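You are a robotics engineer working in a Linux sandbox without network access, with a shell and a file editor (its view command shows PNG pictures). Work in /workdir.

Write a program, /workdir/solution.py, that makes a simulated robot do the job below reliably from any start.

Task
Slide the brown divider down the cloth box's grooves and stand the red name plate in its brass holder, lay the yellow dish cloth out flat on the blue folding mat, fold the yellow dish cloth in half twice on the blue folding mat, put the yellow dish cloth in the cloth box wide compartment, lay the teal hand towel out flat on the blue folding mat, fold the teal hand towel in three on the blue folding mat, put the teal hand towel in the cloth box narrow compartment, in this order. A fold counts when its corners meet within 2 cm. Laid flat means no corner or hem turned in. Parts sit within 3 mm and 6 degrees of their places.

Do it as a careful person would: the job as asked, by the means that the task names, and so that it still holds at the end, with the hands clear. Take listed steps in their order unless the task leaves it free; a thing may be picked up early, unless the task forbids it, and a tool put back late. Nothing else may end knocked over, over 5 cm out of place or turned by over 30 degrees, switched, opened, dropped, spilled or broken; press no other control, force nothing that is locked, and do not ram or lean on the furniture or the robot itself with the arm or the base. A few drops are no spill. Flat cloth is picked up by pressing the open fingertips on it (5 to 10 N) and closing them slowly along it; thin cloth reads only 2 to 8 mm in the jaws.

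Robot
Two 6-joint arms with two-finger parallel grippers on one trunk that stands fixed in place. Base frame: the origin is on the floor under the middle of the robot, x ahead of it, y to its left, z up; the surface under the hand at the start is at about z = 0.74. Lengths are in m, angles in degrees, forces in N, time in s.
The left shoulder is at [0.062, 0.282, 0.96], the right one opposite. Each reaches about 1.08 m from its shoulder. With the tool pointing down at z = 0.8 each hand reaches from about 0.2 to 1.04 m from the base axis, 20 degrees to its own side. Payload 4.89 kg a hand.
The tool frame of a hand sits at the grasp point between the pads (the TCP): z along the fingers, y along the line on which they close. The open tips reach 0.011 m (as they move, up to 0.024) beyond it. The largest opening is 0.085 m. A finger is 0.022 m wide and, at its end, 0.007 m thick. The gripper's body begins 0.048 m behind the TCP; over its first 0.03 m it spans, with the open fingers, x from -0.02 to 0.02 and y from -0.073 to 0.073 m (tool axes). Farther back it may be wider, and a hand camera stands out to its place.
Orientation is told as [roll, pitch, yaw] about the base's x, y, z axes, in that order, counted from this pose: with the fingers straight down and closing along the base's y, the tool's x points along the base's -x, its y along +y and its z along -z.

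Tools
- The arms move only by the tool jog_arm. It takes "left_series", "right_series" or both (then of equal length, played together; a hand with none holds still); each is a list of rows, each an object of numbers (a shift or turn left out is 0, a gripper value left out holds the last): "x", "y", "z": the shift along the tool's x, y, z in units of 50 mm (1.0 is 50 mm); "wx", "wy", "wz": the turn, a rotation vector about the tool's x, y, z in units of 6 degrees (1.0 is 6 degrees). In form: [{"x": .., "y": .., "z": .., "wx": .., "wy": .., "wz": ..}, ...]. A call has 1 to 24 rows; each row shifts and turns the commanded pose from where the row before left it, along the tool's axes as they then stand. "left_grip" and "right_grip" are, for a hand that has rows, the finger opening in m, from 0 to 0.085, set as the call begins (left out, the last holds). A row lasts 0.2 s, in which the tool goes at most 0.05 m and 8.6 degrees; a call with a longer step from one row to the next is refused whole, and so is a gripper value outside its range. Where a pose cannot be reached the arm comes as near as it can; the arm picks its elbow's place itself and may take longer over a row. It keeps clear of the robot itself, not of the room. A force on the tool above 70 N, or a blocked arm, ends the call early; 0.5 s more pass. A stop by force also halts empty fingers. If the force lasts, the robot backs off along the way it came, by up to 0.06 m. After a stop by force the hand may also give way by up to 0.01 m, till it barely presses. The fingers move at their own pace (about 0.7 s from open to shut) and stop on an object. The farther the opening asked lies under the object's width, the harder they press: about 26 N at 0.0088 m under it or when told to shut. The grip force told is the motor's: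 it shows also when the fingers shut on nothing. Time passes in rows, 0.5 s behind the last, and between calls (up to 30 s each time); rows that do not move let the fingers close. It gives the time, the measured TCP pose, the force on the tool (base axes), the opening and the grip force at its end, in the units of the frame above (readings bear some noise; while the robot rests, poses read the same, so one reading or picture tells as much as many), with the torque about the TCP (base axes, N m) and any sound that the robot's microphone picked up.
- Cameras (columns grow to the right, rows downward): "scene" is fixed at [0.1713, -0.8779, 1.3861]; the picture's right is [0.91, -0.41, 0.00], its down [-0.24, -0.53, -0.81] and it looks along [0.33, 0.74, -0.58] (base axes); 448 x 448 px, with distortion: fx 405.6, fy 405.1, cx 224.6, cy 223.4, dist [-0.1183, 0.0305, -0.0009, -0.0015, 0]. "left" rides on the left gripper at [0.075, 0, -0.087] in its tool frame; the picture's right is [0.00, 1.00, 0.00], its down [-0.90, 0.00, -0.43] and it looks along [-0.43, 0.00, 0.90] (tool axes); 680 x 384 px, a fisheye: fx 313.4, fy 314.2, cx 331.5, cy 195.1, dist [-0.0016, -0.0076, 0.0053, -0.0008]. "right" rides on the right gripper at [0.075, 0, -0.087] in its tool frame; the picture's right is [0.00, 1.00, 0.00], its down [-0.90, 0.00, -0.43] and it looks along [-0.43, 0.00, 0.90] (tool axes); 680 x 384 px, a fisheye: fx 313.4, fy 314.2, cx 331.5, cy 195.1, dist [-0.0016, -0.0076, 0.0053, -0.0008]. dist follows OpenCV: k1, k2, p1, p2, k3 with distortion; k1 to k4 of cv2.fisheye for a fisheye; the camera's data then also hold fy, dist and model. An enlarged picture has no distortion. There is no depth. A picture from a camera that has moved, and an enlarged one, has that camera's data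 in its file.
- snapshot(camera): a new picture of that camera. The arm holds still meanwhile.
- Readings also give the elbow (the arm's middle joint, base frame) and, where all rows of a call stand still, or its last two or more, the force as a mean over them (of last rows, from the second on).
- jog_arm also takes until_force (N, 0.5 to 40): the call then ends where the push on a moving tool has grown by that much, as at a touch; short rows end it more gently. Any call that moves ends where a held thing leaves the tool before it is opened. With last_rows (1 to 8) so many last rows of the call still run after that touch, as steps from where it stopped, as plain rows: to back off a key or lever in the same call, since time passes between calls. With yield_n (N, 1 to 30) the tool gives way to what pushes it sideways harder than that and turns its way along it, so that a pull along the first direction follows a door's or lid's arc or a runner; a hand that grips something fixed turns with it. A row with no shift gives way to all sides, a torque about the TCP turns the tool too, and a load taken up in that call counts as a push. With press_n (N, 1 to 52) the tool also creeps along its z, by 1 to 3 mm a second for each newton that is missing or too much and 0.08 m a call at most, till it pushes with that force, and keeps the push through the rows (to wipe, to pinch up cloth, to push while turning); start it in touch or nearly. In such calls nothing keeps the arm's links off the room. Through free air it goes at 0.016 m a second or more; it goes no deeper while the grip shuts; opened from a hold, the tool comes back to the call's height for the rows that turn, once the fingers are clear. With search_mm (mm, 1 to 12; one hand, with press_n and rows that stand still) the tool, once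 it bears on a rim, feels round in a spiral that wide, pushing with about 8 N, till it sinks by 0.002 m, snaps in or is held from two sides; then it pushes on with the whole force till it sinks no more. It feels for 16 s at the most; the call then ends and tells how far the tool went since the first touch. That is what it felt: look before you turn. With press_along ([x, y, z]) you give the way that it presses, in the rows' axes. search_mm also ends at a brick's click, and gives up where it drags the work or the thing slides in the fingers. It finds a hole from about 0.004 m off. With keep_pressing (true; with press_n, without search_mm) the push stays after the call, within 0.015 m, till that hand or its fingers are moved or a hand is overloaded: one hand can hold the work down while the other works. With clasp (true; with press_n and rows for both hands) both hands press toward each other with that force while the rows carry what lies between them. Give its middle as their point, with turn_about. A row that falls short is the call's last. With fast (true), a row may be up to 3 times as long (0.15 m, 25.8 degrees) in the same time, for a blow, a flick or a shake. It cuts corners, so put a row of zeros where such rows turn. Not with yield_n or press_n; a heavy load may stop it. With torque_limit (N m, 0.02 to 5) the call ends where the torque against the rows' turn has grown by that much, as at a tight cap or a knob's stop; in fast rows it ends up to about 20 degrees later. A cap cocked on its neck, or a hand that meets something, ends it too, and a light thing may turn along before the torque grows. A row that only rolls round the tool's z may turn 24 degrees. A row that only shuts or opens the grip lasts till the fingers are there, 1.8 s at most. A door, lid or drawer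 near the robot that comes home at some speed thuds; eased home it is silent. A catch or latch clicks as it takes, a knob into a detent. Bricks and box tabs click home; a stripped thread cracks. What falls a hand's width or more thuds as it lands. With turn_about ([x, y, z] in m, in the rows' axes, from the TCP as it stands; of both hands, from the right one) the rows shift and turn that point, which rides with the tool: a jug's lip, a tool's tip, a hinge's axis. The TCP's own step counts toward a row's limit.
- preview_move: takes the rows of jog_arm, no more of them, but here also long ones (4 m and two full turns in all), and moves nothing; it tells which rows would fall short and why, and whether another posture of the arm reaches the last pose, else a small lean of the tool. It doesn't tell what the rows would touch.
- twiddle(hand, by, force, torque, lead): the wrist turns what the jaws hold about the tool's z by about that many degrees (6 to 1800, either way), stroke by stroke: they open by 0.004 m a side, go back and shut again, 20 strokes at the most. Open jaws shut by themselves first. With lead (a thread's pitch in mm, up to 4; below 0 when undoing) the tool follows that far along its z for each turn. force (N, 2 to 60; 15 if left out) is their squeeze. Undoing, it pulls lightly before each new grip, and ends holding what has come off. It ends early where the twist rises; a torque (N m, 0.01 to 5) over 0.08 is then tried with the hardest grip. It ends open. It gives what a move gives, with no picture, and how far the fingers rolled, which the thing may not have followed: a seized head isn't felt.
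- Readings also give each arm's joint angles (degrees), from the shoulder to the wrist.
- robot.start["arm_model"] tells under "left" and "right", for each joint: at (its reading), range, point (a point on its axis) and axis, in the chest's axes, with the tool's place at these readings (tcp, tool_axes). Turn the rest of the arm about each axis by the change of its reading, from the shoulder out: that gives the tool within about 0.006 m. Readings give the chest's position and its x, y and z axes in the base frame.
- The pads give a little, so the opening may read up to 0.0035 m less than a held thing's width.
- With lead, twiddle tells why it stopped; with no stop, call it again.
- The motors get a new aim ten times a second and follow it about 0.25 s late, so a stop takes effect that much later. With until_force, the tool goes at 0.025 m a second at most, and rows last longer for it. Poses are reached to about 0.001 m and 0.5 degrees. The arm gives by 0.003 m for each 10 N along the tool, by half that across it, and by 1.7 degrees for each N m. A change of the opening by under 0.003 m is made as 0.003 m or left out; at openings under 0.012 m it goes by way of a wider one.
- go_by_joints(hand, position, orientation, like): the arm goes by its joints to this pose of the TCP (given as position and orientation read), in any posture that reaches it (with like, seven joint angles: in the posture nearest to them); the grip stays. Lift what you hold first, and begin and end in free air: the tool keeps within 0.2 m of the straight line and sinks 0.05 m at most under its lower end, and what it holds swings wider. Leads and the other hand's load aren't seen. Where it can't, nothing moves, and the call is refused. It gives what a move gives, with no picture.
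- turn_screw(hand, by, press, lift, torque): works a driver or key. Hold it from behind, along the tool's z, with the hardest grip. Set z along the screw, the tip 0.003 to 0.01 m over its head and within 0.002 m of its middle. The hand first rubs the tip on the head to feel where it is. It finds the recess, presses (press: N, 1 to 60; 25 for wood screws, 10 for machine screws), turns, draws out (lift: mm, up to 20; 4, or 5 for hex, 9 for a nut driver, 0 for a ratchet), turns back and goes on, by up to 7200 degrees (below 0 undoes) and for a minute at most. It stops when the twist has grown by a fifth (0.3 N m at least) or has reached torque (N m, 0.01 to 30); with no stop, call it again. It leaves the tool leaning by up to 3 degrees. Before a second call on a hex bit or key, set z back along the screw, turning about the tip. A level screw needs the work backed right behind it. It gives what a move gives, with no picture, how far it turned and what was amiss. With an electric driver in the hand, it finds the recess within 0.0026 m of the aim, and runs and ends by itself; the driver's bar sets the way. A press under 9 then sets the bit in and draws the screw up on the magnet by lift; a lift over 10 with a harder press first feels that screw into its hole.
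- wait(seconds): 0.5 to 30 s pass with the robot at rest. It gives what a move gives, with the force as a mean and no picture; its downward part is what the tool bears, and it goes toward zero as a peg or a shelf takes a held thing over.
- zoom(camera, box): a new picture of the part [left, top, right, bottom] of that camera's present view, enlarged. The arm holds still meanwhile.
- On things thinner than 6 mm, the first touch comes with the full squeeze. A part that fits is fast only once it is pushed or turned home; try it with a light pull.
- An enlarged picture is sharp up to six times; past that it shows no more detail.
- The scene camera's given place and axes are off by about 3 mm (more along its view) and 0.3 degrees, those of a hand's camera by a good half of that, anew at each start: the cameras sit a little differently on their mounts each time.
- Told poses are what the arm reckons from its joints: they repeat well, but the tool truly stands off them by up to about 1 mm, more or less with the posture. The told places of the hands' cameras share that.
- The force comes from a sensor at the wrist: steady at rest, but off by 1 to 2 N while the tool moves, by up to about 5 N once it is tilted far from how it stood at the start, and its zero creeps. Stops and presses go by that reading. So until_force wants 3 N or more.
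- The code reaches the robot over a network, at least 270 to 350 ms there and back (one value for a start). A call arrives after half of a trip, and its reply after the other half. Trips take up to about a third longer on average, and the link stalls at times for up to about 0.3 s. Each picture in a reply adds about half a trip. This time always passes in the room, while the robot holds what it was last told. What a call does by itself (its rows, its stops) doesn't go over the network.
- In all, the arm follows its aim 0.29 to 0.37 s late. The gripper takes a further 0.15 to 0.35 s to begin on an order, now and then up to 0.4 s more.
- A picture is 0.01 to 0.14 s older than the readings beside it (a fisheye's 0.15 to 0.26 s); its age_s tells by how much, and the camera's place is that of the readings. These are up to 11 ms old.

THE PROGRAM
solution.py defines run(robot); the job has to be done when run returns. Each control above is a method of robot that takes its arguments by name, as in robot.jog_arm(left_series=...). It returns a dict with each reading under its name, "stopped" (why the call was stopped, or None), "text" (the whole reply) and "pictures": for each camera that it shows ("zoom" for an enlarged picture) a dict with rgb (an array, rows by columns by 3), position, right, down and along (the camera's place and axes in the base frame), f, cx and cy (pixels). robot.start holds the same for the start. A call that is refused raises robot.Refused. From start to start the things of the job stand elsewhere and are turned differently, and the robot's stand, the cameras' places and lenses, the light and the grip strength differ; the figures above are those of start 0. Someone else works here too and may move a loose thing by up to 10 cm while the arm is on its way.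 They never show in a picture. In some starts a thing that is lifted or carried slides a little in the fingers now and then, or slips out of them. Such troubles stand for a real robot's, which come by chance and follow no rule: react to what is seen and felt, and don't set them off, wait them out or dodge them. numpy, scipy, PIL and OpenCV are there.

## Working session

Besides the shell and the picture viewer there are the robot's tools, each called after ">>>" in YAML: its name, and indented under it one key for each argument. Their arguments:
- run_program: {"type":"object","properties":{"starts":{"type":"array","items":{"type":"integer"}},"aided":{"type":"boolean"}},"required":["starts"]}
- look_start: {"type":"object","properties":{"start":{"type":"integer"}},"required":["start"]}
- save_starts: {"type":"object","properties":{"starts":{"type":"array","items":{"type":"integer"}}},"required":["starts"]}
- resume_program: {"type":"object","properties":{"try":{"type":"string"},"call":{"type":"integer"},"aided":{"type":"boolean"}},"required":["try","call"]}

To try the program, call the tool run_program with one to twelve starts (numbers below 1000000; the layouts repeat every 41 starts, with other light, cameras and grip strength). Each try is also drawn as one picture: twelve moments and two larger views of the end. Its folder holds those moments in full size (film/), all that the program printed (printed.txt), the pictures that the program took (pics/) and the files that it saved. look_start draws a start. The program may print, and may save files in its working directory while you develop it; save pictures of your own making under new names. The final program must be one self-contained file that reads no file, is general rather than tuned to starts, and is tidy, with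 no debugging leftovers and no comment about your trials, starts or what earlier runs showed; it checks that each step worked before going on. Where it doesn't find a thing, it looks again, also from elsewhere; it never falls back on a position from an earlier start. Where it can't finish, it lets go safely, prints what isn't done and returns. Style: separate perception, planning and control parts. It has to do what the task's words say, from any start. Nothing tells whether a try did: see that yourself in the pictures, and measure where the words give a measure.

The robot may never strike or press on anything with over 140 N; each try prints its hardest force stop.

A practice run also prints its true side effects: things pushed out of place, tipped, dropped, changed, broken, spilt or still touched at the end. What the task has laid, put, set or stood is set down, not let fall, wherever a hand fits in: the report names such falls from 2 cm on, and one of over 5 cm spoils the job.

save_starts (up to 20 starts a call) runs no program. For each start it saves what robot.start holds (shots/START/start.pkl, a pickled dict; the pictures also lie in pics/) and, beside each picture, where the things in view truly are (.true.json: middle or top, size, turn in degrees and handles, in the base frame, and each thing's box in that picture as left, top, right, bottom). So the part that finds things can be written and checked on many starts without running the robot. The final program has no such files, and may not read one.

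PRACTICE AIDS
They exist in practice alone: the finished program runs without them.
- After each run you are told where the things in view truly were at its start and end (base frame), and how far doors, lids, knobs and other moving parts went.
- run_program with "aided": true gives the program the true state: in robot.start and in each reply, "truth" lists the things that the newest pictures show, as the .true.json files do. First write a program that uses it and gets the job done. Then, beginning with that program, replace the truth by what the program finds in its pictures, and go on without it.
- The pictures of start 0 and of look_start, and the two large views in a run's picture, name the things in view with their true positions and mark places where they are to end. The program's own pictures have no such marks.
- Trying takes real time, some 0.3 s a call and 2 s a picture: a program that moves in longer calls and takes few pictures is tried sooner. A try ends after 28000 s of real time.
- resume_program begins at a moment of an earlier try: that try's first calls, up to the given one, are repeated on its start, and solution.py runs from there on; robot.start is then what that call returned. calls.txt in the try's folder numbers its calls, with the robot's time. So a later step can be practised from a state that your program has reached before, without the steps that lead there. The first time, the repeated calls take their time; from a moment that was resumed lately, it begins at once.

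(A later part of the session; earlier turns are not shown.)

```bash
cd /workdir && cat src/26_plan_cloth.py
```

```text
# =============================================================================
# Planning: cloth
# =============================================================================

LAYER = 0.0013                        # thickness of one layer of cloth
FINGERTIP = 0.007                     # thickness of a finger's end
PINCH_OPENING, RELEASE_OPENING = 0.048, 0.022
CORNER_BITE, EDGE_BITE = 0.035, 0.042
SIDE_INSET = 0.028
LEAST_PINCH_GAP = 0.10


@dataclass
class Pinch:
    """The fingertips gather a ridge of cloth at `point` as they shut along `across`.

    From an edge, the inner finger stays where it is and the outer one sweeps all layers up against it.
    """
    point: np.ndarray
    across: np.ndarray
    opening: float = PINCH_OPENING
    layers: int = 1
    from_edge: bool = False

    @classmethod
    def at_edge(cls, edge, inward, bite=CORNER_BITE, layers=1):
        return cls(edge + (bite - 0.005) * inward, inward, bite + 0.008, layers, from_edge=True)

    @property
    def yaw(self):
        return bearing(self.across) + 90.0

    @property
    def poses(self):
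        """The hand with open fingers and with shut ones."""
        shut = self.held(self.point, self.layers * LAYER)
        if not self.from_edge:
            return [replace(shut, opening=self.opening), shut]
        lean = -0.85 * self.layers * self.across      # so that the outer fingertip reaches the mat
        opened = replace(shut.shifted((0.005 - self.opening / 2) * self.across), opening=self.opening, lean=lean)
        return [opened, replace(shut, lean=lean - 2.2 * self.across)]

    def held(self, xy, height, turn=0.0, lean=(0.0, 0.0)):
        return Pose(at_height(xy, MAT_Z + height), self.yaw + turn, np.array(lean))


def vertex_pinch(vertex, toward):
    """A pinch at a vertex, across the leg that points most nearly toward a place."""
    if not 68.0 < vertex.angle < 125.0:
        return Pinch.at_edge(vertex.point, vertex.inward)
    way = int(np.argmax([leg @ (toward - vertex.point) for leg in vertex.legs]))
    inset = FINGER_HALF_WIDTH + 0.005 + 0.01 * ramp(vertex.angle, 88.0, 68.0)
    return Pinch.at_edge(vertex.point + inset * vertex.legs[way], left_of(vertex.legs[way]) * (1, -1)[way])


def opening_pairs(cloth, shape):
    """Pairs of pinches by which the lifted cloth should fall more open, as (merit, pinches)."""
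    options = []
    count = len(shape.outline)
    for vertex, way in product(shape.vertices, (1, -1)):
        steps = shape.edge_end(vertex, way)
        end = (vertex.index + way * steps) % count
        rim = shape.rim.take(vertex.index + way * np.arange(min(steps, 80)), mode="wrap")
        hem = vertex.cornerness * (0.4 + 0.6 * ramp(np.median(rim), 0.014, 0.006))
        length = distance(vertex.point, shape.outline[end])
        if length > cloth.side + 0.015:
            continue
        mates = [v for v in shape.vertices if abs(wrap(v.index - end, period=count)) < 8]
        if mates:
            merit = hem * (1.0 + 2.0 * ramp(length, 0.1, cloth.side) + mates[0].cornerness)
            mate = vertex_pinch(mates[0], vertex.point)
        else:
            end = (end - way * 20) % count
            merit = hem * (1.0 + 2.0 * ramp(length - 0.02, 0.1, cloth.side))
            mate = Pinch.at_edge(shape.outline[end], shape.inward[end])
        options.append((merit, [vertex_pinch(vertex, shape.outline[end]), mate]))
    for first, second in combinations(shape.vertices, 2):
        length = distance(first.point, second.point)
        merit = sum(0.4 * v.cornerness + 0.15 * ramp(v.blunt, 0.005, 0.002) for v in (first, second))
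        merit += 0.4 * ramp(length, 0.1, 0.3)
        if length < cloth.side + 0.015:
            merit += 1.2 * first.cornerness * second.cornerness
        options.append((merit, [vertex_pinch(first, second.point), vertex_pinch(second, first.point)]))
    return options


def hem_pairs(cloth, shape):
    """Pairs of pinches at the ends of each side of a cloth that lies mostly open, as (merit, pinches)."""
    corners = [min(shape.vertices, key=lambda v: distance(v.point, corner) - 0.03 * v.cornerness + 4 * v.blunt)
               for corner in shape.bounds.corners()]
    options = []
    for first, second in zip(corners, corners[1:] + corners[:1]):
        merit = 3.0 * ramp(distance(first.point, second.point), 0.7 * cloth.side, 0.97 * cloth.side)
        merit += first.cornerness + second.cornerness + 0.3 * abs(unit(first.point - second.point)[1])
        options.append((merit, [vertex_pinch(first, second.point), vertex_pinch(second, first.point)]))
    return options


def triangle_pairs(cloth, shape):
    """For a cloth folded along a diagonal: an end of the fold, and the upper of the two corners opposite it."""
    first, second = max(combinations(shape.vertices, 2), key=lambda pair: distance(pair[0].point, pair[1].point))
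    if distance(first.point, second.point) < 1.1 * cloth.side:
        return []
    options = []
    for apex, end in product(shape.vertices, (first, second)):
        if min(distance(apex.point, first.point), distance(apex.point, second.point)) > 0.6 * cloth.side:
            upper = Pinch(apex.point + (PINCH_OPENING / 2 + 0.016) * apex.inward, apex.inward, layers=2)
            options.append((4.5 * apex.cornerness, [upper, vertex_pinch(end, apex.point)]))
    return options


def lifting_options(cloth, shape, one_handed):
    """Sets of one or two pinches to lift a cloth by and lay it down more open, the most promising first."""
    if shape.area > 0.66 * cloth.side ** 2:
        pairs = hem_pairs(cloth, shape)
    else:
        pairs = opening_pairs(cloth, shape) + triangle_pairs(cloth, shape)
    options = [(merit, pinches) for merit, pinches in pairs
               if distance(pinches[0].point, pinches[1].point) >= LEAST_PINCH_GAP and not one_handed]
    options += [(0.5 * vertex.cornerness + 0.1 * ramp(vertex.blunt, 0.005, 0.002), [Pinch.at_edge(vertex.point, vertex.inward)])
                for vertex in shape.vertices]
    return [pinches for _, pinches in sorted(options, key=lambda option: -option[0])]


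def dragging_track(cloth, pinch, site):
    """Let the cloth hang from one pinch, then draw it across the site with its hollow side up."""
    turn = wrap(site.yaw - 90.0 - bearing(pinch.across), period=180.0)
    way = direction(bearing(pinch.across) + turn)
    places = [(-0.19, 1.27 * cloth.side), (-0.19, 1.1 * cloth.side), (0.08, 0.03), (0.11, 0.005)]
    return (pinch.poses + [pinch.held(pinch.point, 0.18)]
            + [pinch.held(site.world([-0.03, 0.0]) + along * way, height, turn) for along, height in places]), way


def hanging_tracks(cloth, pinches, site):
    """Lift the cloth by two pinches till it hangs over the site, the hands side by side."""
    line = pinches[0].point - pinches[1].point
    middle = pinches[1].point + line / 2
    turn = wrap(site.yaw + 90.0 - bearing(line), period=180.0)
    height = cloth.side + 0.02
    tracks = []
    for pinch, sign in zip(pinches, (1, -1)):
        twist = turn + wrap(bearing(line) - pinch.yaw, period=180.0)
        track = pinch.poses
        for share, z in ((0.0, 0.08), (0.25, 0.2), (0.5, height), (0.75, height), (1.0, height)):
            xy = middle + share * (site.world([-0.03, 0.0]) - middle)
            xy = xy + sign * np.linalg.norm(line) / 2 * direction(bearing(line) + share * turn)
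            track.append(pinch.held(xy, z, share * twist))
        tracks.append(track)
    return tracks


def laying_path(cloth, hanging, site, way):
    """From hanging taut between the hands, draw the cloth down onto the site, away from the robot if way is 1."""
    gap = distance(hanging["left"].tip, hanging["right"].tip) - 0.003
    middle = max(0.0, gap / 2 - 0.135)
    end = cloth.side / 2 - CORNER_BITE
    profile = [(end - cloth.side - 0.015, cloth.side), (end - cloth.side - 0.005, cloth.side - 0.05), (end - 0.03, 0.022), (end, 0.005)]
    return [{hand: within_reach(hand, replace(pose, tip=at_height(site.world([way * x, middle + SIDE[hand] * gap / 2]),
                                                                  MAT_Z + z)), spare=0.008)
             for hand, pose in hanging.items()} for x, z in profile]


def scoop_track(pose, hem, way, flap, z=MAT_Z):
    """A fingertip takes the hem of a flap that lies turned back on the cloth, and lifts it over its crease."""
    profile = [(0.0, 0.004), (0.5, 0.004 + 0.45 * flap), (1.1, 0.004 + 0.5 * flap), (1.7, 0.003)]
    return [replace(pose, tip=at_height(hem + share * flap * way, z + height)) for share, height in profile]


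def stroke_track(start, end, z):
    """Shut fingertips go from start to end at one height, their broad side ahead."""
    yaw = bearing(end - start) + 90.0
    return [Pose(at_height(point, z), yaw) for point in (start, end)]


def smoothing_tracks(cloth, shape):
    """Strokes that turn out the corners and the hems of a nearly flat cloth, the worst first."""
    square = Sheet(shape.outline).full_square(cloth.side)
    border = np.concatenate([np.linspace(start, end, 6)[:-1] for start, end in zip(square, np.roll(square, -1, axis=0))])
    strokes = []
    for count, point in enumerate(border):
        index = np.linalg.norm(shape.outline - point, axis=1).argmin()
        crease, corner = shape.outline[index], count % 5 == 0
        flap = distance(point, crease)
        if flap < 0.006 or (crease - point) @ shape.inward[index] < 0.0:
            continue
        way = unit(point - crease)
        if corner:
            crease = crease + left_of(way) * np.clip(left_of(way) @ (square.mean(axis=0) - crease) / 14, -0.01, 0.01)
        flap = max(flap, 0.016)
        hem = crease - (flap + FINGERTIP) * way
        start = Pose(at_height(hem - 0.008 * way, MAT_Z + 0.004), bearing(way) + 90.0)
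        strokes.append((flap + corner, [start] + scoop_track(start, hem, way, flap + 0.005)))
    return [track for _, track in sorted(strokes, key=lambda stroke: -stroke[0])]


def crease_pinches(sheet, side, share, layers, opening=PINCH_OPENING):
    """Pinches at both ends of the line that runs along a side, that share of the way to the opposite one."""
    near, far = np.array(sheet.ends(side)), np.array(sheet.ends(side + 2))[::-1]
    start, end = near + share * (far - near)
    along = unit(end - start)
    return [Pinch(point, left_of(along), opening, layers) for point in (start + SIDE_INSET * along, end - SIDE_INSET * along)]


def landing_profile(length, ridge):
    """Places (ahead of the middle of where it is to lie, height, lean) that lay a hanging fold down."""
    hang = length - ridge
    end = length / 2 - ridge
    return [(end - hang - 0.05, hang + 0.025, 0.0), (end - hang - 0.035, hang + 0.002, 0.0),
            (end - hang + 0.005, hang - 0.02, 5.0), (end - 0.02, 0.022, 25.0), (end, 0.011, 30.0)]


def halving(sheet, side, layers, goal, opening=PINCH_OPENING):
    """Lift the cloth by its middle line so that the halves hang together, and lay it down, that side trailing."""
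    pinches = crease_pinches(sheet, side, 0.5, layers, opening)
    length = (sheet.lengths[side - 1] + sheet.lengths[(side + 1) % 4]) / 4
    middle = (pinches[0].point + pinches[1].point) / 2
    turn = wrap(goal.yaw - bearing(pinches[0].across), period=90.0)
    way = direction(bearing(pinches[0].across) + turn)
    tracks = []
    for pinch, sign in zip(pinches, (1, -1)):
        base = goal.centre + sign * distance(pinch.point, middle) * left_of(way)
        tracks.append(pinch.poses + [pinch.held(pinch.point, length + 0.015)]
                      + [pinch.held(base + x * way, z, turn, lean * way) for x, z, lean in landing_profile(length, opening / 2)])
    return pinches, tracks, way


def arc_track(pinch, goal, rise, last_height, last_lean=0.0):
    """Pinch, then go to the goal in an arc."""
    travel = goal - pinch.point
    arc = [((1 - direction(angle)[0]) / 2, direction(angle)[1]) for angle in np.linspace(0.0, 180.0, 9)[1:]]
    return pinch.poses + [pinch.held(pinch.point + share * travel, rise * lift + last_height * share,
                                     lean=last_lean * share * unit(travel)) for share, lift in arc]


def pleating(sheet, side, lean=15.0):
    """Lift the line a third in from a side and lay it on the opposite hem, which folds the cloth in three."""
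    pinches = crease_pinches(sheet, side, 1 / 3, 1)
    hems = crease_pinches(sheet, side, 1.0, 1)
    tracks = [arc_track(pinch, hem.point - 0.008 * pinch.across - pinch.opening / 2 * pinch.across, 0.04, 0.012, lean) for pinch, hem in zip(pinches, hems)]
    return pinches, tracks, pinches[0].across


def edge_pinch(sheet, side, offset, layers, bite=EDGE_BITE):
    """A pinch of all layers from a side, `offset` from its middle, taking in whatever sticks out there."""
    middle, inward = np.mean(sheet.ends(side), axis=0), sheet.inward(side)
    along = -left_of(inward)
    beside = sheet.outline[np.abs((sheet.outline - middle) @ along - offset) < FINGER_HALF_WIDTH]
    edge = middle + offset * along + np.min((beside - middle) @ inward) * inward
    return Pinch.at_edge(edge, inward, bite, layers)


def flipping(sheet, side):
    """Turn one end of a doubled cloth over onto the other."""
    offsets = (sheet.lengths[side] / 2 - 0.024) * np.array([-1.0, 1.0])
    pinches = [edge_pinch(sheet, side, offset, 2) for offset in offsets]
    goals = [edge_pinch(sheet, side + 2, -offset, 2, EDGE_BITE - 0.008).point for offset in offsets]
    return pinches, [arc_track(pinch, goal, 0.075, 0.017) for pinch, goal in zip(pinches, goals)], pinches[0].across


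def stowing(sheet, side, layers, compartment):
    """Take a folded cloth by one side, turn that side to the box and draw the cloth in over the wall."""
    pinch = edge_pinch(sheet, side, 0.0, layers)
    tail = (sheet.lengths[side - 1] + sheet.lengths[(side + 1) % 4]) / 2 - EDGE_BITE
    turn = wrap(compartment.yaw + 90.0 - bearing(pinch.across))
    pivot = pinch.point + tail / 2 * pinch.across
    wall = compartment.size[1] / 2
    lined_up = compartment.world([0.0, max(compartment.local(pivot)[1], wall + 0.06 + tail / 2)])
    track = pinch.poses
    for share in np.linspace(0.0, 1.0, 5):
        xy = pivot + share * (lined_up - pivot) - tail / 2 * direction(bearing(pinch.across) + share * turn)
        track.append(pinch.held(xy, 0.03 + 0.02 * share, share * turn))
    end = max(EDGE_BITE / 2 - tail / 2 - 0.03, EDGE_BITE + 0.002 - wall)
    places = ((wall + 0.03, 0.065), (wall - 0.03, 0.06), (end + 0.03, 0.035), (end, 0.026), (end + 0.012, 0.012))
    return [pinch], [track + [pinch.held(compartment.world([0.0, y]), z, turn) for y, z in places]], -compartment.axes[1]


def stowing_crosswise(sheet, side, offsets, compartment):
    """Take a folded strip by a long side, lift it over the wall and lay it down in the compartment."""
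    pinches = [edge_pinch(sheet, side, offset, 3, CORNER_BITE) for offset in offsets]
    middle = np.mean([pinch.point for pinch in pinches], axis=0)
    turn = wrap(compartment.yaw - bearing(pinches[0].across), period=180.0)
    way = -direction(bearing(pinches[0].across) + turn)
    end = (sheet.lengths[side - 1] + sheet.lengths[(side + 1) % 4]) / 4 - CORNER_BITE + 0.005
    places = ((end - 0.03, 0.115), (end - 0.03, 0.065), (end + 0.012, 0.024), (end + 0.004, 0.012))
    return pinches, [pinch.poses + [pinch.held(pinch.point + 0.02 * pinch.across, 0.115)]
                     + [pinch.held(compartment.centre + offset * left_of(way) + x * way, z, turn) for x, z in places]
                     for pinch, offset in zip(pinches, offsets)], way
```

```bash
cd /workdir && cat src/30_control.py src/31_part_hands.py src/32_cloth_hands.py
```

```text
# =============================================================================
# Control
# =============================================================================

ROW_SECONDS, ROW_SHIFT, ROW_TURN, ROWS_PER_CALL = 0.2, 0.05, 6.0, 24


class Rig:
    """The robot's calls, in terms of poses and pictures."""

    def __init__(self, robot):
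        self.robot = robot
        self.readings = dict(robot.start)
        self.cast = {hand: np.zeros(2) for hand in HANDS}
        self.mount = {hand: np.zeros(6) for hand in HANDS}
        self.lens = {}
        self.parking = {hand: self.pose(hand) for hand in HANDS}
        self.obstacles = []

    def _call(self, control, **arguments):
        reply = getattr(self.robot, control)(**arguments)
        self.readings.update(reply)
        return reply

    def pose(self, hand):
        turn = Rotation.from_euler("xyz", self.readings[hand + "_orientation"], degrees=True)
        pose = Pose.from_tool(np.array(self.readings[hand + "_position"], float), turn.as_matrix() @ TOOL_DOWN)
        return replace(pose, yaw=wrap(pose.yaw, around=arm_plane(hand, pose)[0]), opening=self.opening(hand))

    def opening(self, hand):
        return self.readings[hand + "_opening"]

    def force(self, hand):
        return np.array(self.readings[hand + "_ft_force"], float)

    def torque(self, hand):
        return np.array(self.readings[hand + "_ft_torque"], float)

    def snapshot(self, hand):
        self.lens[hand] = self._call("snapshot", camera=hand)["pictures"][hand]
        return Picture(self.lens[hand], self.cast[hand], self.mount[hand])

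    def close_up(self, hand, points):
        """An enlarged picture of the part of the view that holds the points."""
        if hand not in self.lens:
            self.snapshot(hand)
        pose = self.pose(hand)
        cos, sin = direction(CAMERA_TILT)
        right, down, along = np.array([[0, 1, 0], [-cos, 0, -sin], [-sin, 0, cos]]) @ pose.axes.T
        camera = Picture({**self.lens[hand], "position": pose.tcp + pose.axes @ CAMERA_MOUNT,
                          "right": right, "down": down, "along": along})
        pixels = camera.project(points)
        size = np.array(camera.rgb.shape[1::-1])
        low = np.clip(np.floor(pixels.min(axis=0)), 0, size - 40)
        high = np.clip(np.ceil(pixels.max(axis=0)), low + 40, size)
        reply = self._call("zoom", camera=hand, box=[int(v) for v in (*low, *high)])
        return Picture(reply["pictures"]["zoom"], self.cast[hand], self.mount[hand])

    @staticmethod
    def _rows(poses):
        rows = []
        for before, after in zip(poses, poses[1:]):
            shift = before.axes.T @ (after.tcp - before.tcp) / ROW_SHIFT
            turn = Rotation.from_matrix(before.axes.T @ after.axes).as_rotvec(degrees=True) / ROW_TURN
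            rows.append(dict(zip(("x", "y", "z", "wx", "wy", "wz"), map(float, (*shift, *turn)))))
        return rows

    @staticmethod
    def _steps(start, waypoints, speed):
        """The waypoints cut into steps of one row each, all hands in time with each other."""
        steps = []
        for goal in waypoints:
            count = 0
            for hand in goal:
                turn = np.hypot(goal[hand].yaw - start[hand].yaw, distance(goal[hand].lean, start[hand].lean))
                way = max(distance(goal[hand].tip, start[hand].tip), distance(goal[hand].tcp, start[hand].tcp))
                count = max(count, int(np.ceil(way / (speed * ROW_SECONDS) - 0.02)), int(np.ceil(turn / 7.5 - 0.02)))
            steps += [{hand: start[hand].toward(goal[hand], k / count) for hand in goal} for k in range(1, count + 1)]
            start = goal
        return steps or [start]

    def move(self, *waypoints, speed=0.23, grip=None, **options):
        """Go through waypoints, each {hand: Pose}. Tells why the robot stopped early, if it did."""
        hands = list(waypoints[0])
        setbacks = 0
        while waypoints:
            start = {hand: self.pose(hand) for hand in hands}
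            steps = self._steps(start, waypoints, speed)
            now = steps[:ROWS_PER_CALL]
            series = {hand: self._rows([start[hand]] + [step[hand] for step in now]) for hand in hands}
            stopped = self._jog(series, grip, options)
            if stopped:
                return stopped
            done = len(now)
            if not options and self.miss(now[-1]) > 0.012:
                setbacks += 1
                if setbacks > 2:
                    return "the arm fell short"
                done = min(range(done), key=lambda k: self.miss(now[k]))
            waypoints = steps[done:]
        return None

    def miss(self, goals):
        return max((distance(self.pose(hand).tip, goal.tip) for hand, goal in goals.items()), default=0.0)

    def hold(self, hands, rows=1, grip=None, **options):
        """Stand still for some rows, to work the fingers or to press."""
        return self._jog({hand: [{"z": 0.0}] * rows for hand in hands}, grip, options)

    def _jog(self, series, grip, options):
        arguments = {hand + "_series": rows for hand, rows in series.items()}
        if grip is not None:
            grips = grip if isinstance(grip, dict) else dict.fromkeys(series, grip)
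            arguments.update({hand + "_grip": float(opening) for hand, opening in grips.items()})
        return self._call("jog_arm", **arguments, **options)["stopped"]

    def shift(self, hands, xy=(0.0, 0.0), z=0.0, **options):
        return self.move({hand: self.pose(hand).shifted(xy, z) for hand in hands}, **options)

    def travel(self, goals, clear=TABLE_Z + 0.11, **options):
        """Go to the goals, parking a hand that has none. Tells whether the hands arrived."""
        starts = {hand: self.pose(hand) for hand in HANDS}
        if hand_gap(goals) < 0.5 * HAND_CLEARANCE:
            return False
        waypoints = route(starts, {**self.parking, **goals}, clear, self.obstacles)
        if "grip" in options and any(pose.tip[2] < TABLE_Z + 0.05 for pose in starts.values()):
            self.move(waypoints.pop(0))
        self.move(*waypoints, **options)
        return self.miss(goals) < 0.006

    def touch_down(self, hand, goal, force):
        """Go slowly toward the goal till the hand bears on something. Tells how far above the goal it stays."""
        self.move({hand: goal}, speed=0.02, until_force=force)
        return self.pose(hand).tip[2] - goal.tip[2]


SEATING_FORCE = 8.0


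class PartHand:
    """Picking up a part and feeling it into its seat."""

    def __init__(self, rig, grasp):
        self.rig, self.grasp, self.hand = rig, grasp, FITTING_HAND

    def holding(self):
        return -0.0042 < self.rig.opening(self.hand) - self.grasp.width < 0.003

    def hover(self, place):
        grasp = self.grasp
        return self.rig.travel({self.hand: grasp.pose(place, grasp.depth + 0.015)}, grip=grasp.opening)

    def pick_up(self, place):
        """From over the part, take it and draw it straight up. Tells whether it is held."""
        rig, hand, grasp = self.rig, self.hand, self.grasp
        if rig.touch_down(hand, grasp.pose(place), 5.0) < 0.004:
            rig.hold([hand], grip=max(grasp.width - 0.015, 0.0))
        if self.holding():
            rig.move({hand: grasp.pose(place, CARRYING_LIFT)}, speed=0.1)
        if not self.holding():
            self.let_go()
        return self.holding()

    def carry_over(self, place, lift=CARRYING_LIFT):
        goal = self.grasp.pose(place, lift)
        self.rig.move({self.hand: self.rig.pose(self.hand).at(goal.tip[2])}, {self.hand: goal}, speed=0.2)
        return self.holding()

    def insert(self, seat):
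        """Lower the part stage by stage; where it catches, lift it and shift it off the catch."""
        rig, hand, grasp = self.rig, self.hand, self.grasp
        rim = BOX_RIM_Z - BOX_FLOOR_Z
        along = 0.0
        for across in (0.0, 0.0, 0.0, 0.003, -0.003, 0.003, -0.003, 0.006, -0.006):
            aim = replace(seat, centre=seat.world([across, along]))
            if not self.carry_over(aim, rim + 0.02):
                return False
            force, torque = rig.force(hand), rig.torque(hand)
            for lift in rim - np.array([0.004, 0.011, 0.018]):
                short = rig.touch_down(hand, grasp.pose(aim, lift), 4.0)
                tipping = (rig.torque(hand) - torque)[:2] @ seat.axes[0]
                if short > 0.0025 or rig.force(hand)[2] - force[2] > 3.0 or abs(tipping) > 0.1:
                    along -= 0.0015 * np.sign(tipping) * (abs(tipping) > 0.08)
                    break
            else:
                rig.touch_down(hand, grasp.pose(aim, -0.004), SEATING_FORCE)
                return True
        return False

    def let_go(self):
        rig, hand = self.rig, self.hand
        rig.hold([hand], grip=self.grasp.opening)
        rig.shift([hand], z=self.grasp.depth + 0.015, speed=0.08)

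    def press_home(self, poses):
        """Push on the part's top edge. Tells how far above its seated height it was felt at most."""
        heights = []
        for pose in poses:
            self.rig.travel({self.hand: pose.shifted(z=0.02)}, clear=pose.tip[2] + 0.02, grip=0.0)
            heights.append(self.rig.touch_down(self.hand, pose.shifted(z=-0.005), SEATING_FORCE) - 0.005)
        return max(heights)


PINCH_FORCE, CREEP_FORCE, SMOOTHING_FORCE = 7.0, 5.0, 3.0


class ClothHands:
    """Pinching, carrying and releasing cloth."""

    def __init__(self, rig):
        self.rig = rig
        self.second_try = True

    def holding(self, hands):
        return all(0.0008 < self.rig.opening(hand) < 0.02 for hand in hands)

    def bear_down(self, hands, force):
        for rows in (5, 3, 3, 3):
            self.rig.hold(hands, rows=rows, press_n=force)
            if all(self.rig.force(hand)[2] > 0.6 * force for hand in hands):
                return

    def pinch(self, opened, shut):
        """Press the open fingers on the cloth and shut them, the hands creeping from one pose to the other."""
        rig = self.rig
        openings = {hand: pose.opening for hand, pose in opened.items()}
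        if not rig.travel({hand: pose.shifted(z=0.005) for hand, pose in opened.items()}, grip=openings):
            return False
        creeping = any(distance(opened[hand].tip, shut[hand].tip) > 0.005 for hand in opened)
        force = CREEP_FORCE if creeping else PINCH_FORCE
        self.bear_down(opened, force)
        for share in (0.25, 0.5, 0.75, 1.0) if creeping else ():
            rig.move({hand: pose.toward(shut[hand], share).at(rig.pose(hand).tip[2]) for hand, pose in opened.items()},
                     grip={hand: width + share * (0.013 - width) for hand, width in openings.items()},
                     speed=0.02, press_n=force)
        rig.hold(opened, rows=2, grip=0.0, press_n=force)
        empty = [hand for hand in opened if not self.holding([hand])]
        if len(empty) == 1 and len(opened) == 2 and creeping and self.second_try:
            hand = empty[0]
            note("RETRY")
            deeper = unit((shut[hand].tip - opened[hand].tip)[:2])
            pose = replace(shut[hand].shifted(0.006 * deeper, 0.008), lean=shut[hand].lean - (shut[hand].lean @ deeper) * deeper)
            rig.move({hand: pose})
            rig.hold(empty, grip=PINCH_OPENING)
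            self.bear_down(empty, PINCH_FORCE)
            rig.hold(empty, rows=2, grip=0.0, press_n=PINCH_FORCE)
        if self.holding(opened):
            return True
        rig.hold(opened, rows=2, grip=openings, press_n=SMOOTHING_FORCE)
        return False

    def carry(self, path, speed=0.2):
        """Follow the path; tells whether the cloth is still held at its end."""
        stopped = self.rig.move(*path, speed=speed)
        return not stopped and self.holding(path[0])

    def stretch(self, widest):
        """Draw the hands apart till the cloth between them is taut."""
        poses = {hand: self.rig.pose(hand) for hand in HANDS}
        line = (poses["left"].tip - poses["right"].tip)[:2]
        shift = unit(line) * max(widest - np.linalg.norm(line), 0.0) / 2
        self.rig.move({hand: pose.shifted(SIDE[hand] * shift) for hand, pose in poses.items()},
                      speed=0.025, until_force=3.0)
        return self.holding(HANDS)

    def release(self, hands, sweep=None):
        """Open the fingers; then either push the pinched ridge over by `sweep` or leave it as it falls."""
        rig = self.rig
        if sweep is None:
            rig.hold(hands, grip=PINCH_OPENING)
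        else:
            rig.hold(hands, grip={hand: rig.opening(hand) + RELEASE_OPENING for hand in hands})
            rig.shift(hands, sweep, 0.006, speed=0.08)

    def turn_out(self, hands, way, z=MAT_Z):
        """Let go of a hem that was laid down curled back, turn it out and press it flat."""
        rig = self.rig
        rig.hold(hands, grip={hand: rig.opening(hand) + RELEASE_OPENING for hand in hands})
        tracks = [scoop_track(pose, pose.tip[:2] + RELEASE_OPENING / 2 * way, way, 0.02, z) for pose in map(rig.pose, hands)]
        rig.move(*(dict(zip(hands, poses)) for poses in zip(*tracks)), speed=0.04)
        self.bear_down(hands, SMOOTHING_FORCE)

    def iron(self, starts, *path):
        """Push over what stands in the way of the shut fingertips, and press it flat at the path's end."""
        rig = self.rig
        if rig.travel(starts, clear=TABLE_Z + 0.06, grip=0.0):
            rig.move(*path, speed=0.04)
            self.bear_down(starts, SMOOTHING_FORCE)

    def put_down(self, mat):
        """Lay whatever a hand still holds down on the mat."""
        rig = self.rig
        hands = [hand for hand in HANDS if self.holding([hand])]
        if not hands:
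            return
        middle = np.mean([rig.pose(hand).tip[:2] for hand in hands], axis=0)
        shift = mat.world(np.clip(mat.local(middle), -0.06, 0.06)) - middle
        goals = {hand: within_reach(hand, replace(rig.pose(hand).shifted(shift).at(MAT_Z + 0.02), lean=np.zeros(2)))
                 for hand in hands}
        rig.travel(goals)
        rig.hold(hands, grip=0.035)
```

```bash
cd /workdir && cat src/40_bench.py src/41_job_parts.py src/42_job_cloth.py; cat dev/t17.py dev/t18.py
```

```text
# =============================================================================
# The job
# =============================================================================


class Bench:
    """What is known of the work place, and looking for things on it."""

    def __init__(self, rig):
        self.rig = rig
        self.mat = self.box = None

    def search(self, name, likely, spot):
        """Look from one place after another till `spot` finds the thing in a hand's picture."""
        for hand, pose in lookouts(likely):
            self.rig.travel({hand: pose})
            found = spot(hand, self.rig.snapshot(hand))
            if found is not None:
                return found
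        raise StepFailed(f"the {name} is not to be seen")

    def survey(self):
        """Find the mat and tune both hand cameras by its colour and its edges."""
        rig = self.rig
        ahead = np.mean([rig.pose(hand).tip[:2] for hand in HANDS], axis=0)
        self.mat = self.search("blue folding mat", ahead, lambda _, picture: spot_mat(picture))
        rig.parking = {hand: parking_pose(hand, self.mat) for hand in HANDS}
        rig.obstacles = room_obstacles(self.mat)
        pictures = {hand: [] for hand in HANDS}
        for poses in calibration_poses(self.mat):
            rig.travel(poses)
            for hand in HANDS:
                pictures[hand].append(rig.snapshot(hand))
        for hand in HANDS:
            rig.cast[hand] = colour_cast(pictures[hand][1], self.mat)
            balanced = [Picture(picture.data, rig.cast[hand]) for picture in pictures[hand]]
            rig.mount[hand], self.mat = mounting_error(balanced, self.mat)

    def find_box(self):
        rig = self.rig

        def measure(_, picture):
            rough = spot_box(picture, self.mat)
            if rough is None:
                return None
            rig.travel({FITTING_HAND: overhead_viewpoint(FITTING_HAND, at_height(rough.centre, TABLE_Z), 0.5)})
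            return measure_box(rig.close_up(FITTING_HAND, at_height(rough.corners(0.03), BOX_RIM_Z)), rough)

        beside_mat = self.mat.world([0.0, -(MAT_SIZE[1] + BOX_SIZE[1]) / 2])
        self.box = self.search("cloth box", beside_mat if self.box is None else self.box.centre, measure)
        rig.obstacles = room_obstacles(self.mat) + box_obstacles(self.box)
        return self.box

    def find_part(self, part, likely):
        """Where a part stands, measured from close by."""
        rig = self.rig

        def measure(_, picture):
            rough = spot_part(part, picture, self.mat)
            if rough is None:
                return None
            rig.travel({FITTING_HAND: part_viewpoint(part, rough)})
            return measure_part(part, rig.close_up(FITTING_HAND, at_height(rough.corners(0.02), part.top)), rough)

        return self.search(part.name, likely, measure)


class PartJob:
    """Takes a part from where it stands and fits it into the box."""

    def __init__(self, bench, part):
        self.bench, self.rig, self.part = bench, bench.rig, part

    def fit(self):
        bench, part = self.bench, self.part
        likely = bench.mat.world([MAT_SIZE[0] / 2, -0.1])
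        for _ in range(5):
            seat = part.seat(bench.find_box())
            place = bench.find_part(part, likely)
            hand = PartHand(self.rig, plan_grasp(part, [place, seat]))
            if np.abs(seat.local(place.corners()) - seat.local(seat.corners())).max() < 0.003:
                if hand.press_home(pressing_poses(part, place)) < 0.002:
                    return
            likely = seat.centre if self.transfer(hand, place) else place.centre
        raise StepFailed(f"the {part.name} does not sit in its place")

    def transfer(self, hand, place):
        """One try at it; neither the part nor the box is taken to be where it was without a last look."""
        bench, rig, part = self.bench, self.rig, self.part
        if not (hand.hover(place) and part_stayed(part, rig.snapshot(hand.hand), place) and hand.pick_up(place)):
            return False
        for _ in range(3):
            seat = part.seat(bench.box)
            if hand.carry_over(seat) and box_stayed(rig.snapshot(hand.hand), bench.box) and hand.insert(seat):
                hand.let_go()
                return True
            if not hand.holding():
                hand.let_go()
                return False
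            bench.find_box()
        raise StepFailed(f"the {part.name} does not go into its place")



class ClothJob:
    """Lays one cloth flat, folds it and stows it, looking at it after every move."""

    def __init__(self, rig, mat, cloth):
        self.rig, self.mat, self.cloth = rig, mat, cloth
        self.hands = ClothHands(rig)
        self.site = replace(mat, centre=mat.world([0.0, -0.018]))
        self.shape = None

    def look(self, region=None, z=MAT_Z):
        """Measure the cloth from above, following it if it is not within the region."""
        rig = self.rig
        region = self.mat.corners(0.03) if region is None else region
        for _ in range(4):
            hand = "left" if region[:, 1].mean() > 0.0 else "right"
            views = stereo_viewpoints(hand, region, z)
            rig.travel({hand: views[0]})
            rough = spot_cloth(self.cloth, rig.snapshot(hand), self.mat)
            if rough is None:
                raise StepFailed(f"the {self.cloth.name} is not to be seen")
            frame = np.concatenate([rough + 0.02 * direction(angle) for angle in (0, 90, 180, 270)])
            in_view = rough[:, 0].min() > region[:, 0].min() and rough[:, 0].max() < region[:, 0].max()
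            if in_view and abs(frame[:, 1].mean() - region[:, 1].mean()) < 0.1:
                break
            region = frame
        pictures = []
        for view in views:
            if pictures:
                rig.move({hand: view})
            pictures.append(rig.close_up(hand, at_height(frame, z + 0.005)))
        self.shape = measure_cloth(self.cloth, pictures, frame, z)
        return self.shape

    def handle(self, pinches, tracks, speed=0.15):
        """Pinch and follow the tracks. Tells the hands that hold the cloth at the end; none if it got away."""
        path = assign_hands(tracks, self.rig.parking, self.rig.obstacles)
        if path is None or not self.hands.pinch(*path[:2]):
            return []
        if not self.hands.carry(path[2:], speed):
            self.hands.put_down(self.mat)
            return []
        return list(path[0])

    def stroke(self, action, tracks):
        """Drag or iron along one or two tracks, at once if the hands have room."""
        path = assign_hands(tracks, self.rig.parking, self.rig.obstacles)
        if path:
            action(*path)
        elif len(tracks) > 1:
            for track in tracks:
                self.stroke(action, [track])

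    def spread(self, pinches, tracks):
        """Hang the cloth between both hands and lay it down turned over, so that the pinched hem ends on top."""
        hands = self.hands
        if not self.handle([], tracks, 0.2):
            return False
        line = pinches[0].point - pinches[1].point
        way = np.sign(line[1]) * np.copysign(1.0, -left_of(line) @ sum(pinch.across for pinch in pinches))
        if hands.stretch(1.41 * self.cloth.side):
            laying = laying_path(self.cloth, {hand: self.rig.pose(hand) for hand in HANDS}, self.site, way)
            if hands.carry(laying[:1]) and hands.carry(laying[1:], 0.17):
                hands.turn_out(HANDS, way * self.site.axes[0])
                return True
        hands.put_down(self.mat)
        return False

    def lift_and_lay(self, tried, one_handed):
        """Lift the cloth by the most promising pinches not yet tried, and lay it down again."""
        for pinches in lifting_options(self.cloth, self.shape, one_handed):
            if any(len(old) == len(pinches) and all(min(distance(p.point, q.point) for q in old) < 0.015 for p in pinches)
                   for old in tried):
                continue
            track, way = dragging_track(self.cloth, pinches[0], self.site)
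            tracks = [track] if len(pinches) == 1 else hanging_tracks(self.cloth, pinches, self.site)
            if not assign_hands(tracks, self.rig.parking, self.rig.obstacles):
                continue
            if len(pinches) == 2:
                return [] if self.spread(pinches, tracks) else tried + [pinches]
            holders = self.handle(pinches, tracks, 0.2)
            if holders:
                self.hands.turn_out(holders, way)
            return [] if holders else tried + [pinches]
        raise StepFailed(f"the {self.cloth.name} offers no edge to take it by")

    def lies_flat(self):
        return (self.shape.area > 0.96 * self.cloth.side ** 2 and not smoothing_tracks(self.cloth, self.shape)
                and self.mat.overhang(self.shape.outline).max() < 0.0)

    def smooth(self):
        tracks = smoothing_tracks(self.cloth, self.shape)
        if self.shape.area > 0.88 * self.cloth.side ** 2 and 0 < len(tracks) <= 9:
            note("smooth%d" % len(tracks))
            REC['last']['pinches'] += [(t[0].tip[:2], direction(t[0].yaw)) for t in tracks]; _dump()
            for track in tracks:
                self.stroke(self.hands.iron, [track])
            self.look()

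    def flatten(self):
        tried, areas = [], [0.0, 0.0]
        for _ in range(5):
            if self.lies_flat():
                return
            areas.append(self.shape.area / self.cloth.side ** 2)
            stuck = areas[-1] < 0.55 and max(areas[-2:]) < areas[-3] + 0.03
            if stuck:
                areas = [0.0, 0.0]
            tried = self.lift_and_lay(tried, stuck)
            self.look()
            self.smooth()
        if not self.lies_flat():
            raise StepFailed(f"the {self.cloth.name} does not lie flat")
def collect(rig,mat,box):
    out={'cal':[],'mat':(mat.centre,mat.size,mat.yaw)}
    def rec(p,h): return dict(p.data,truth=rig.readings.get('truth'),tcp=rig.pose(h).tcp,axes=rig.pose(h).axes,hand=h,cast=rig.cast[h])
    for x,z,yaws in ((-0.06,0.95,(-90,0,90)),(-0.12,0.84,(90,0,-90))):
        for yaw in yaws:
            rig.move({h:Pose(at_height(mat.world([x,0.17*SIDE[h]]),z),float(yaw)) for h in HANDS})
            out['cal']+=[rec(rig.snapshot(h),h) for h in HANDS]
    def shot(name,eye,target,pts,yaw=0.0):
        rig.travel({'right':within_reach('right',viewpoint(np.array(eye),np.array(target),yaw))})
        out[name]=rec(rig.close_up('right',pts),'right')
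    t=at_height(box.centre,0.776)
    shot('box',t+[-0.06,0,0.47],t-[0.01,0,0],at_height(box.corners(0.03),0.776))
    t=at_height(box.world([0.1635,0]),0.776)
    shot('holder',t+[-0.02,0,0.2],t,at_height(Rect(t[:2],np.array([.06,.1]),0.0).corners(),0.776))
    t=at_height(mat.world([0.26,-0.07]),0.78)
    shot('rest',t+[-0.17,0,0.27],t,at_height(Rect(t[:2],np.array([.26,.48]),0.0).corners(),0.77))
    pickle.dump(out,open('rigid.pkl','wb'))
@guarded
def run(robot):
    rig,mat,box=setup(robot)
    collect(rig,mat,box)
    key=KEYS.get(round(robot.start['left_position'][0]*1e4),0)
    cloth=DISH_CLOTH if key%2==0 else HAND_TOWEL
    J=begin(rig,mat,cloth);H=J.hands
    try: J.flatten()
    except StepFailed as e: print('FAILED',e)
    if J.shape.area<0.9*cloth.side**2: return
    H.second_try=False
    near=lambda: J.look(Rect(J.site.centre,np.array([.3,.3]),0.0).corners(0.02))
    if cloth is DISH_CLOTH:
        sheet=Sheet(J.shape.outline);note('fold1')
        p,t,w=halving(sheet,sheet.side_facing([0,1]),1,J.site);hs=J.handle(p,t);hs and H.release(hs,0.03*w);near()
        sheet=Sheet(J.shape.outline);note('fold2')
        p,t,w=flipping(sheet,sheet.side_facing([-1,0]));hs=J.handle(p,t,0.1);hs and H.turn_out(hs,w,MAT_Z+0.007);near()
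        comp=Rect(box.world([0.06,0]),np.array([.179,.284]),0.0)
        sheet=Sheet(J.shape.outline);note('stow')
        p,t,w=stowing(sheet,sheet.side_facing([-1,0]),4,comp)
    else:
        sheet=Sheet(J.shape.outline);note('pleat')
        p,t,w=pleating(sheet,sheet.side_facing([1,0]));hs=J.handle(p,t,0.1);hs and H.release(hs,0.035*w);near()
        comp=Rect(box.world([-0.0935,0]),np.array([.113,.284]),0.0)
        sheet=Sheet(J.shape.outline);note('stow')
        p,t,w=stowing_crosswise(sheet,sheet.side_facing([1,0]),(0.0,) if key%4==1 else (-0.08,0.08),comp)
    hs=J.handle(p,t,0.1);hs and rig.hold(hs,grip=0.035)
    J.look(comp.corners(0.02),BOX_FLOOR_Z);note('dab')
    J.stroke(H.iron,[stroke_track(tr[-1].tip[:2]+0.005*w,tr[-1].tip[:2]+0.006*w,BOX_FLOOR_Z+0.008) for tr in t])
    J.look(comp.corners(0.02),BOX_FLOOR_Z)
def rel(rig,what):
    T=REC.setdefault('T',{})
    return {k:(v.get('centre'),v.get('yaw'),v.get('tilt')) for k,v in T.items() if k in what}
_ins=PartHand.insert
def _i2(self,seat):
    keep(self.rig.snapshot('right').data);print('INSERT',seat);r=_ins(self,seat);print('INSERTED',r);return r
PartHand.insert=_i2
def _logged(n):
    f=globals()[n]
    def g(*a):
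        r=f(*a);print('SEE',n,getattr(a[0],'name',''),r if not isinstance(r,Rect) else (r.centre.round(4),round(r.yaw,2)))
        if r is None or r is False or r is np.False_:
            p=[p for p in a if isinstance(p,Picture)][0];pickle.dump((n,p.data,{h:(REC['rig'].cast[h],REC['rig'].mount[h]) for h in HANDS},[(q.centre,q.size,q.yaw) for q in a if isinstance(q,Rect)]),open('miss%03d.pkl'%NCALL[0],'wb'))
        return r
    globals()[n]=g
for _n in 'spot_mat spot_box measure_box box_stayed spot_part measure_part part_stayed'.split(): _logged(_n)
@guarded
def run(robot):
    rig=Rig(robot);bench=Bench(rig);bench.survey()
    for part in (DIVIDER,NAME_PLATE): PartJob(bench,part).fit();print('DONE',part.name)
    rig.travel({})
```

```bash
cd /workdir && cat dev/b.sh dev/build.sh dev/hook.py dev/rec.py dev/common.py dev/ed.py dev/jl.py
```

```text
#!/bin/bash
cd /workdir; dev/build.sh dev/hook.py dev/rec.py dev/common.py "$@"
#!/bin/bash
# usage: build.sh [dev tails...]  -> solution.py ; also dev/lib.py
cd /workdir
cat src/*.py > dev/lib.py
if [ $# -eq 0 ]; then cp dev/lib.py solution.py; else cat dev/lib.py dev/log.py "$@" > solution.py; fi
python3 -m py_compile solution.py && echo built; date

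import pickle, time, traceback
def truth(rig,name):
    for t in rig.readings.get('truth',[]) or []:
        if t['name'].startswith(name): return t
def tc(rig,name):
    t=truth(rig,name)
    return t and (t['own_corners'],t['lies_open'],t['top_z'])
def guarded(f):
    def run(robot):
        try: f(robot)
        except Exception:
            print(traceback.format_exc());_b.print(traceback.format_exc()[-90:])
    return run
NCALL=[0]
_oc=Rig._call
def _lc(self,control,**a):
    t=time.time();r=_oc(self,control,**a);NCALL[0]+=1
    if control=='jog_arm':
        hs=[h for h in HANDS if h+'_series' in a]
        print('  #%d jog %d rows real %.1f clock %.1f'%(NCALL[0],len(a[hs[0]+'_series']),time.time()-t,r['clock']),{k:v for k,v in a.items() if 'series' not in k},*[(h[0],self.pose(h).tip.round(4).tolist(),round(float(self.pose(h).yaw),1),self.pose(h).lean.round(1).tolist(),r[h+'_ft_force'],r[h+'_opening'],r[h+'_grasp_force'],round(float(r[h+'_ft_torque'][0]),3)) for h in hs],('TOUCH '+r['stopped'][11:32] if 'as much as' in (r['stopped'] or '') else (r['stopped'] or '')[:200]),[l[:260] for l in r['text'].split('\n') if not l.startswith(('left_','right_','chest','clock','left joints','right joints')) and not (r['stopped'] and r['stopped'][:25] in l)] or '')
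    return r
Rig._call=_lc

def side(rig,point,half=0.07):
    if 'scene' not in rig.lens: rig.lens['scene']=rig._call('snapshot',camera='scene')['pictures']['scene']
    d=rig.lens['scene']
    A=np.array([d['right'],d['down'],d['along']]);s=A@(np.array(point)-d['position'])
    u=s[:2]/s[2];r2=u@u;u=u*(1+d['dist'][0]*r2+d['dist'][1]*r2*r2)
    c=np.array([d['cx'],d['cy']])+d['f']*u;w=max(20,d['f']*half/s[2])
    box=[int(np.clip(v,0,448)) for v in (*(c-w),*(c+w))]
    try: keep(rig._call('zoom',camera='scene',box=box)['pictures']['zoom'])
    except Exception as e: print('side',e)
def keep(d):
    im=np.asarray(d['rgb']).astype(np.float32);im=np.clip(im*(215/np.percentile(im,99)),0,255).astype(np.uint8)
    cv2.imwrite('shot%03d.jpg'%NCALL[0],im[:,:,::-1])
# records every cloth look (with truth when aided) and the pinches that follow it
REC={'n':0,'last':None}
def _dump():
    r=REC['last'];pickle.dump(r,open('look_%02d.pkl'%r['n'],'wb'))
_mc=measure_cloth
def measure_cloth(cloth,pictures,region,z):
    sh=_mc(cloth,pictures,region,z)
    rig=REC['rig']
    pics=[{**p.data,'rgb':cv2.imencode('.jpg',np.asarray(p.data['rgb']),[1,98,cv2.IMWRITE_JPEG_SAMPLING_FACTOR,cv2.IMWRITE_JPEG_SAMPLING_FACTOR_444])[1].tobytes()} for p in pictures]
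    cast=-np.log(pictures[0].rgb[0,0]/(np.asarray(pictures[0].data['rgb'])[0,0]+2.0))[[0,2]]
    REC['last']=dict(n=REC['n'],pics=pics,cast=cast,frame=region,cloth=cloth.name,truth=truth(rig,cloth.name),call=NCALL[0],z=z,pinches=[],note='')
    REC['n']+=1;_dump()
    if sh is not None:
        s=Sheet(sh.outline)
        print('LOOK',REC['n']-1,cloth.name[0],'call',NCALL[0],'area %.3f'%(sh.area/cloth.side**2),'len',(s.lengths*1000).round(),'cd',(s.corner_dents*1000).round(),'sd',(s.side_dents*1000).round(),tc(rig,cloth.name))
    return sh
def _wrap(name):
    f=getattr(ClothJob,name)
    def g(self,pinches,*a,**k):
        REC['last']['pinches']+=[(p.point,left_of(p.across)) for p in pinches];_dump()
        r=f(self,pinches,*a,**k)
        REC['last']['note']+=name[0]+('' if r else '!FAIL');_dump();print('ACT',name,len(pinches),r)
        return r
    setattr(ClothJob,name,g)
for _n in ('handle','spread'): _wrap(_n)
_ri=Rig.__init__
def _ri2(self,robot):
    _ri(self,robot);REC['rig']=self
Rig.__init__=_ri2
def setup(robot):
    rig=Rig(robot)
    rig.move({h:Pose(np.array([0.55,0.17*SIDE[h]-0.05,1.12]),0.0,np.array([3.0,0])) for h in HANDS})
    pics={h:rig.snapshot(h) for h in HANDS}
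    mat=find_mat(pics.values());print(mat,truth(rig,'blue'))
    for h in HANDS: rig.cast[h]=colour_cast(pics[h],mat)
    box=Rect(mat.world([0.0075,-0.35]),np.array([.312,.296]),0.0)
    rig.obstacles=[Obstacle(Rect(box.world(c),np.array(z),0.0),t) for c,z,t in (((0,.145),(.312,.006),.776),((0,-.145),(.312,.006),.776),((.153,0),(.006,.296),.776),((-.153,0),(.006,.296),.776),((-.0335,0),(.006,.28),.791),((.1635,0),(.006,.06),.816))]
    rig.obstacles+=[Obstacle(Rect(mat.world([0.3,0.835]),np.array([.8,.6]),0.0),2.0),Obstacle(Rect(mat.world([0.6,0]),np.array([.4,3]),0.0),2.0)]
    rig.parking={h:parking_pose(h,mat) for h in HANDS}
    return rig,mat,box
def begin(rig,mat,cloth):
    J=ClothJob(rig,mat,cloth)
    rig.travel({'left':Pose(np.array([0.55,0.12,1.12]),0.0,np.array([3.0,0]))})
    rough=spot_cloth(cloth,rig.snapshot('left'),mat)
    J.look(Rect.around(rough).corners(0.02)-[0,0.05])
    return J
def note(t):
    REC['last']['note']+=t+' ';print('NOTE',t);_dump()
def resume_setup(robot,mx,my):
    rig=Rig(robot)
    mat=Rect(np.array([mx,my]),np.array([.35,.37]),0.0)
    box=Rect(mat.world([0.0075,-0.35]),np.array([.312,.296]),0.0)
    rig.obstacles=[Obstacle(Rect(box.world(c),np.array(z),0.0),t) for c,z,t in (((0,.145),(.312,.006),.776),((0,-.145),(.312,.006),.776),((.153,0),(.006,.296),.776),((-.153,0),(.006,.296),.776),((-.0335,0),(.006,.28),.791),((.1635,0),(.006,.06),.816))]
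    rig.parking={h:parking_pose(h,mat) for h in HANDS}
    for h in HANDS: rig.cast[h]=colour_cast(rig.snapshot(h),mat)
    return rig,mat,box
def tipshot(rig,h,r=0.045):
    t=rig.pose(h).tip
    keep(rig.close_up(h,t+r*np.array([[1,1,0],[1,-1,0],[-1,1,0],[-1,-1,0],[0,0,1]])).data)
def sub(f,a,b,n=1):
    f='/workdir/src/'+f;s=open(f).read();assert a in s,(f,a);open(f,'w').write(s.replace(a,b) if n==0 else s.replace(a,b,n))
def cut(f,a,b,new):
    "replace from marker a up to (not including) marker b (None: to the end)"
    f='/workdir/src/'+f;s=open(f).read();i=s.index(a);j=len(s) if b is None else s.index(b,i+1);open(f,'w').write(s[:i]+new+s[j:])
import sys,re,numpy as np
# compact view of a log: python3 dev/jl.py log.txt first last
a,b=int(sys.argv[2]),int(sys.argv[3]);n=0
for l in open(sys.argv[1]):
    m=re.match(r'\s+#(\d+) jog (\d+) rows real \S+ clock (\S+) (\{.*?\}) (.*)',l)
    if m:
        n=int(m[1])
        if a<=n<=b:
            o=eval(m[4]);hs=re.findall(r"\('[lr]'.*?\], [-0-9.e]+, [-0-9.e]+, [-0-9.e]+\)",m[5]);s=''
            for h in hs:
                h=eval(h);s+=' | %s %s y%d F%s o%.1f g%d T%.2f'%(h[0],' '.join('%.0f'%(v*1000) for v in h[1][:2])+' %.1f'%(h[1][2]*1000),h[2],','.join('%.0f'%v for v in h[4]),h[5]*1000,h[6],h[7])
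            print('#%d r%s t%s'%(n,m[2],m[3]),' '.join('%s=%s'%(k.replace('_grip','')[:5],round(v,4) if isinstance(v,float) else v) for k,v in o.items()),s,m[5][m[5].rfind(hs[-1])+len(hs[-1]):][:300].strip())
    elif a<=n<=b: print(l.rstrip()[:220])
```

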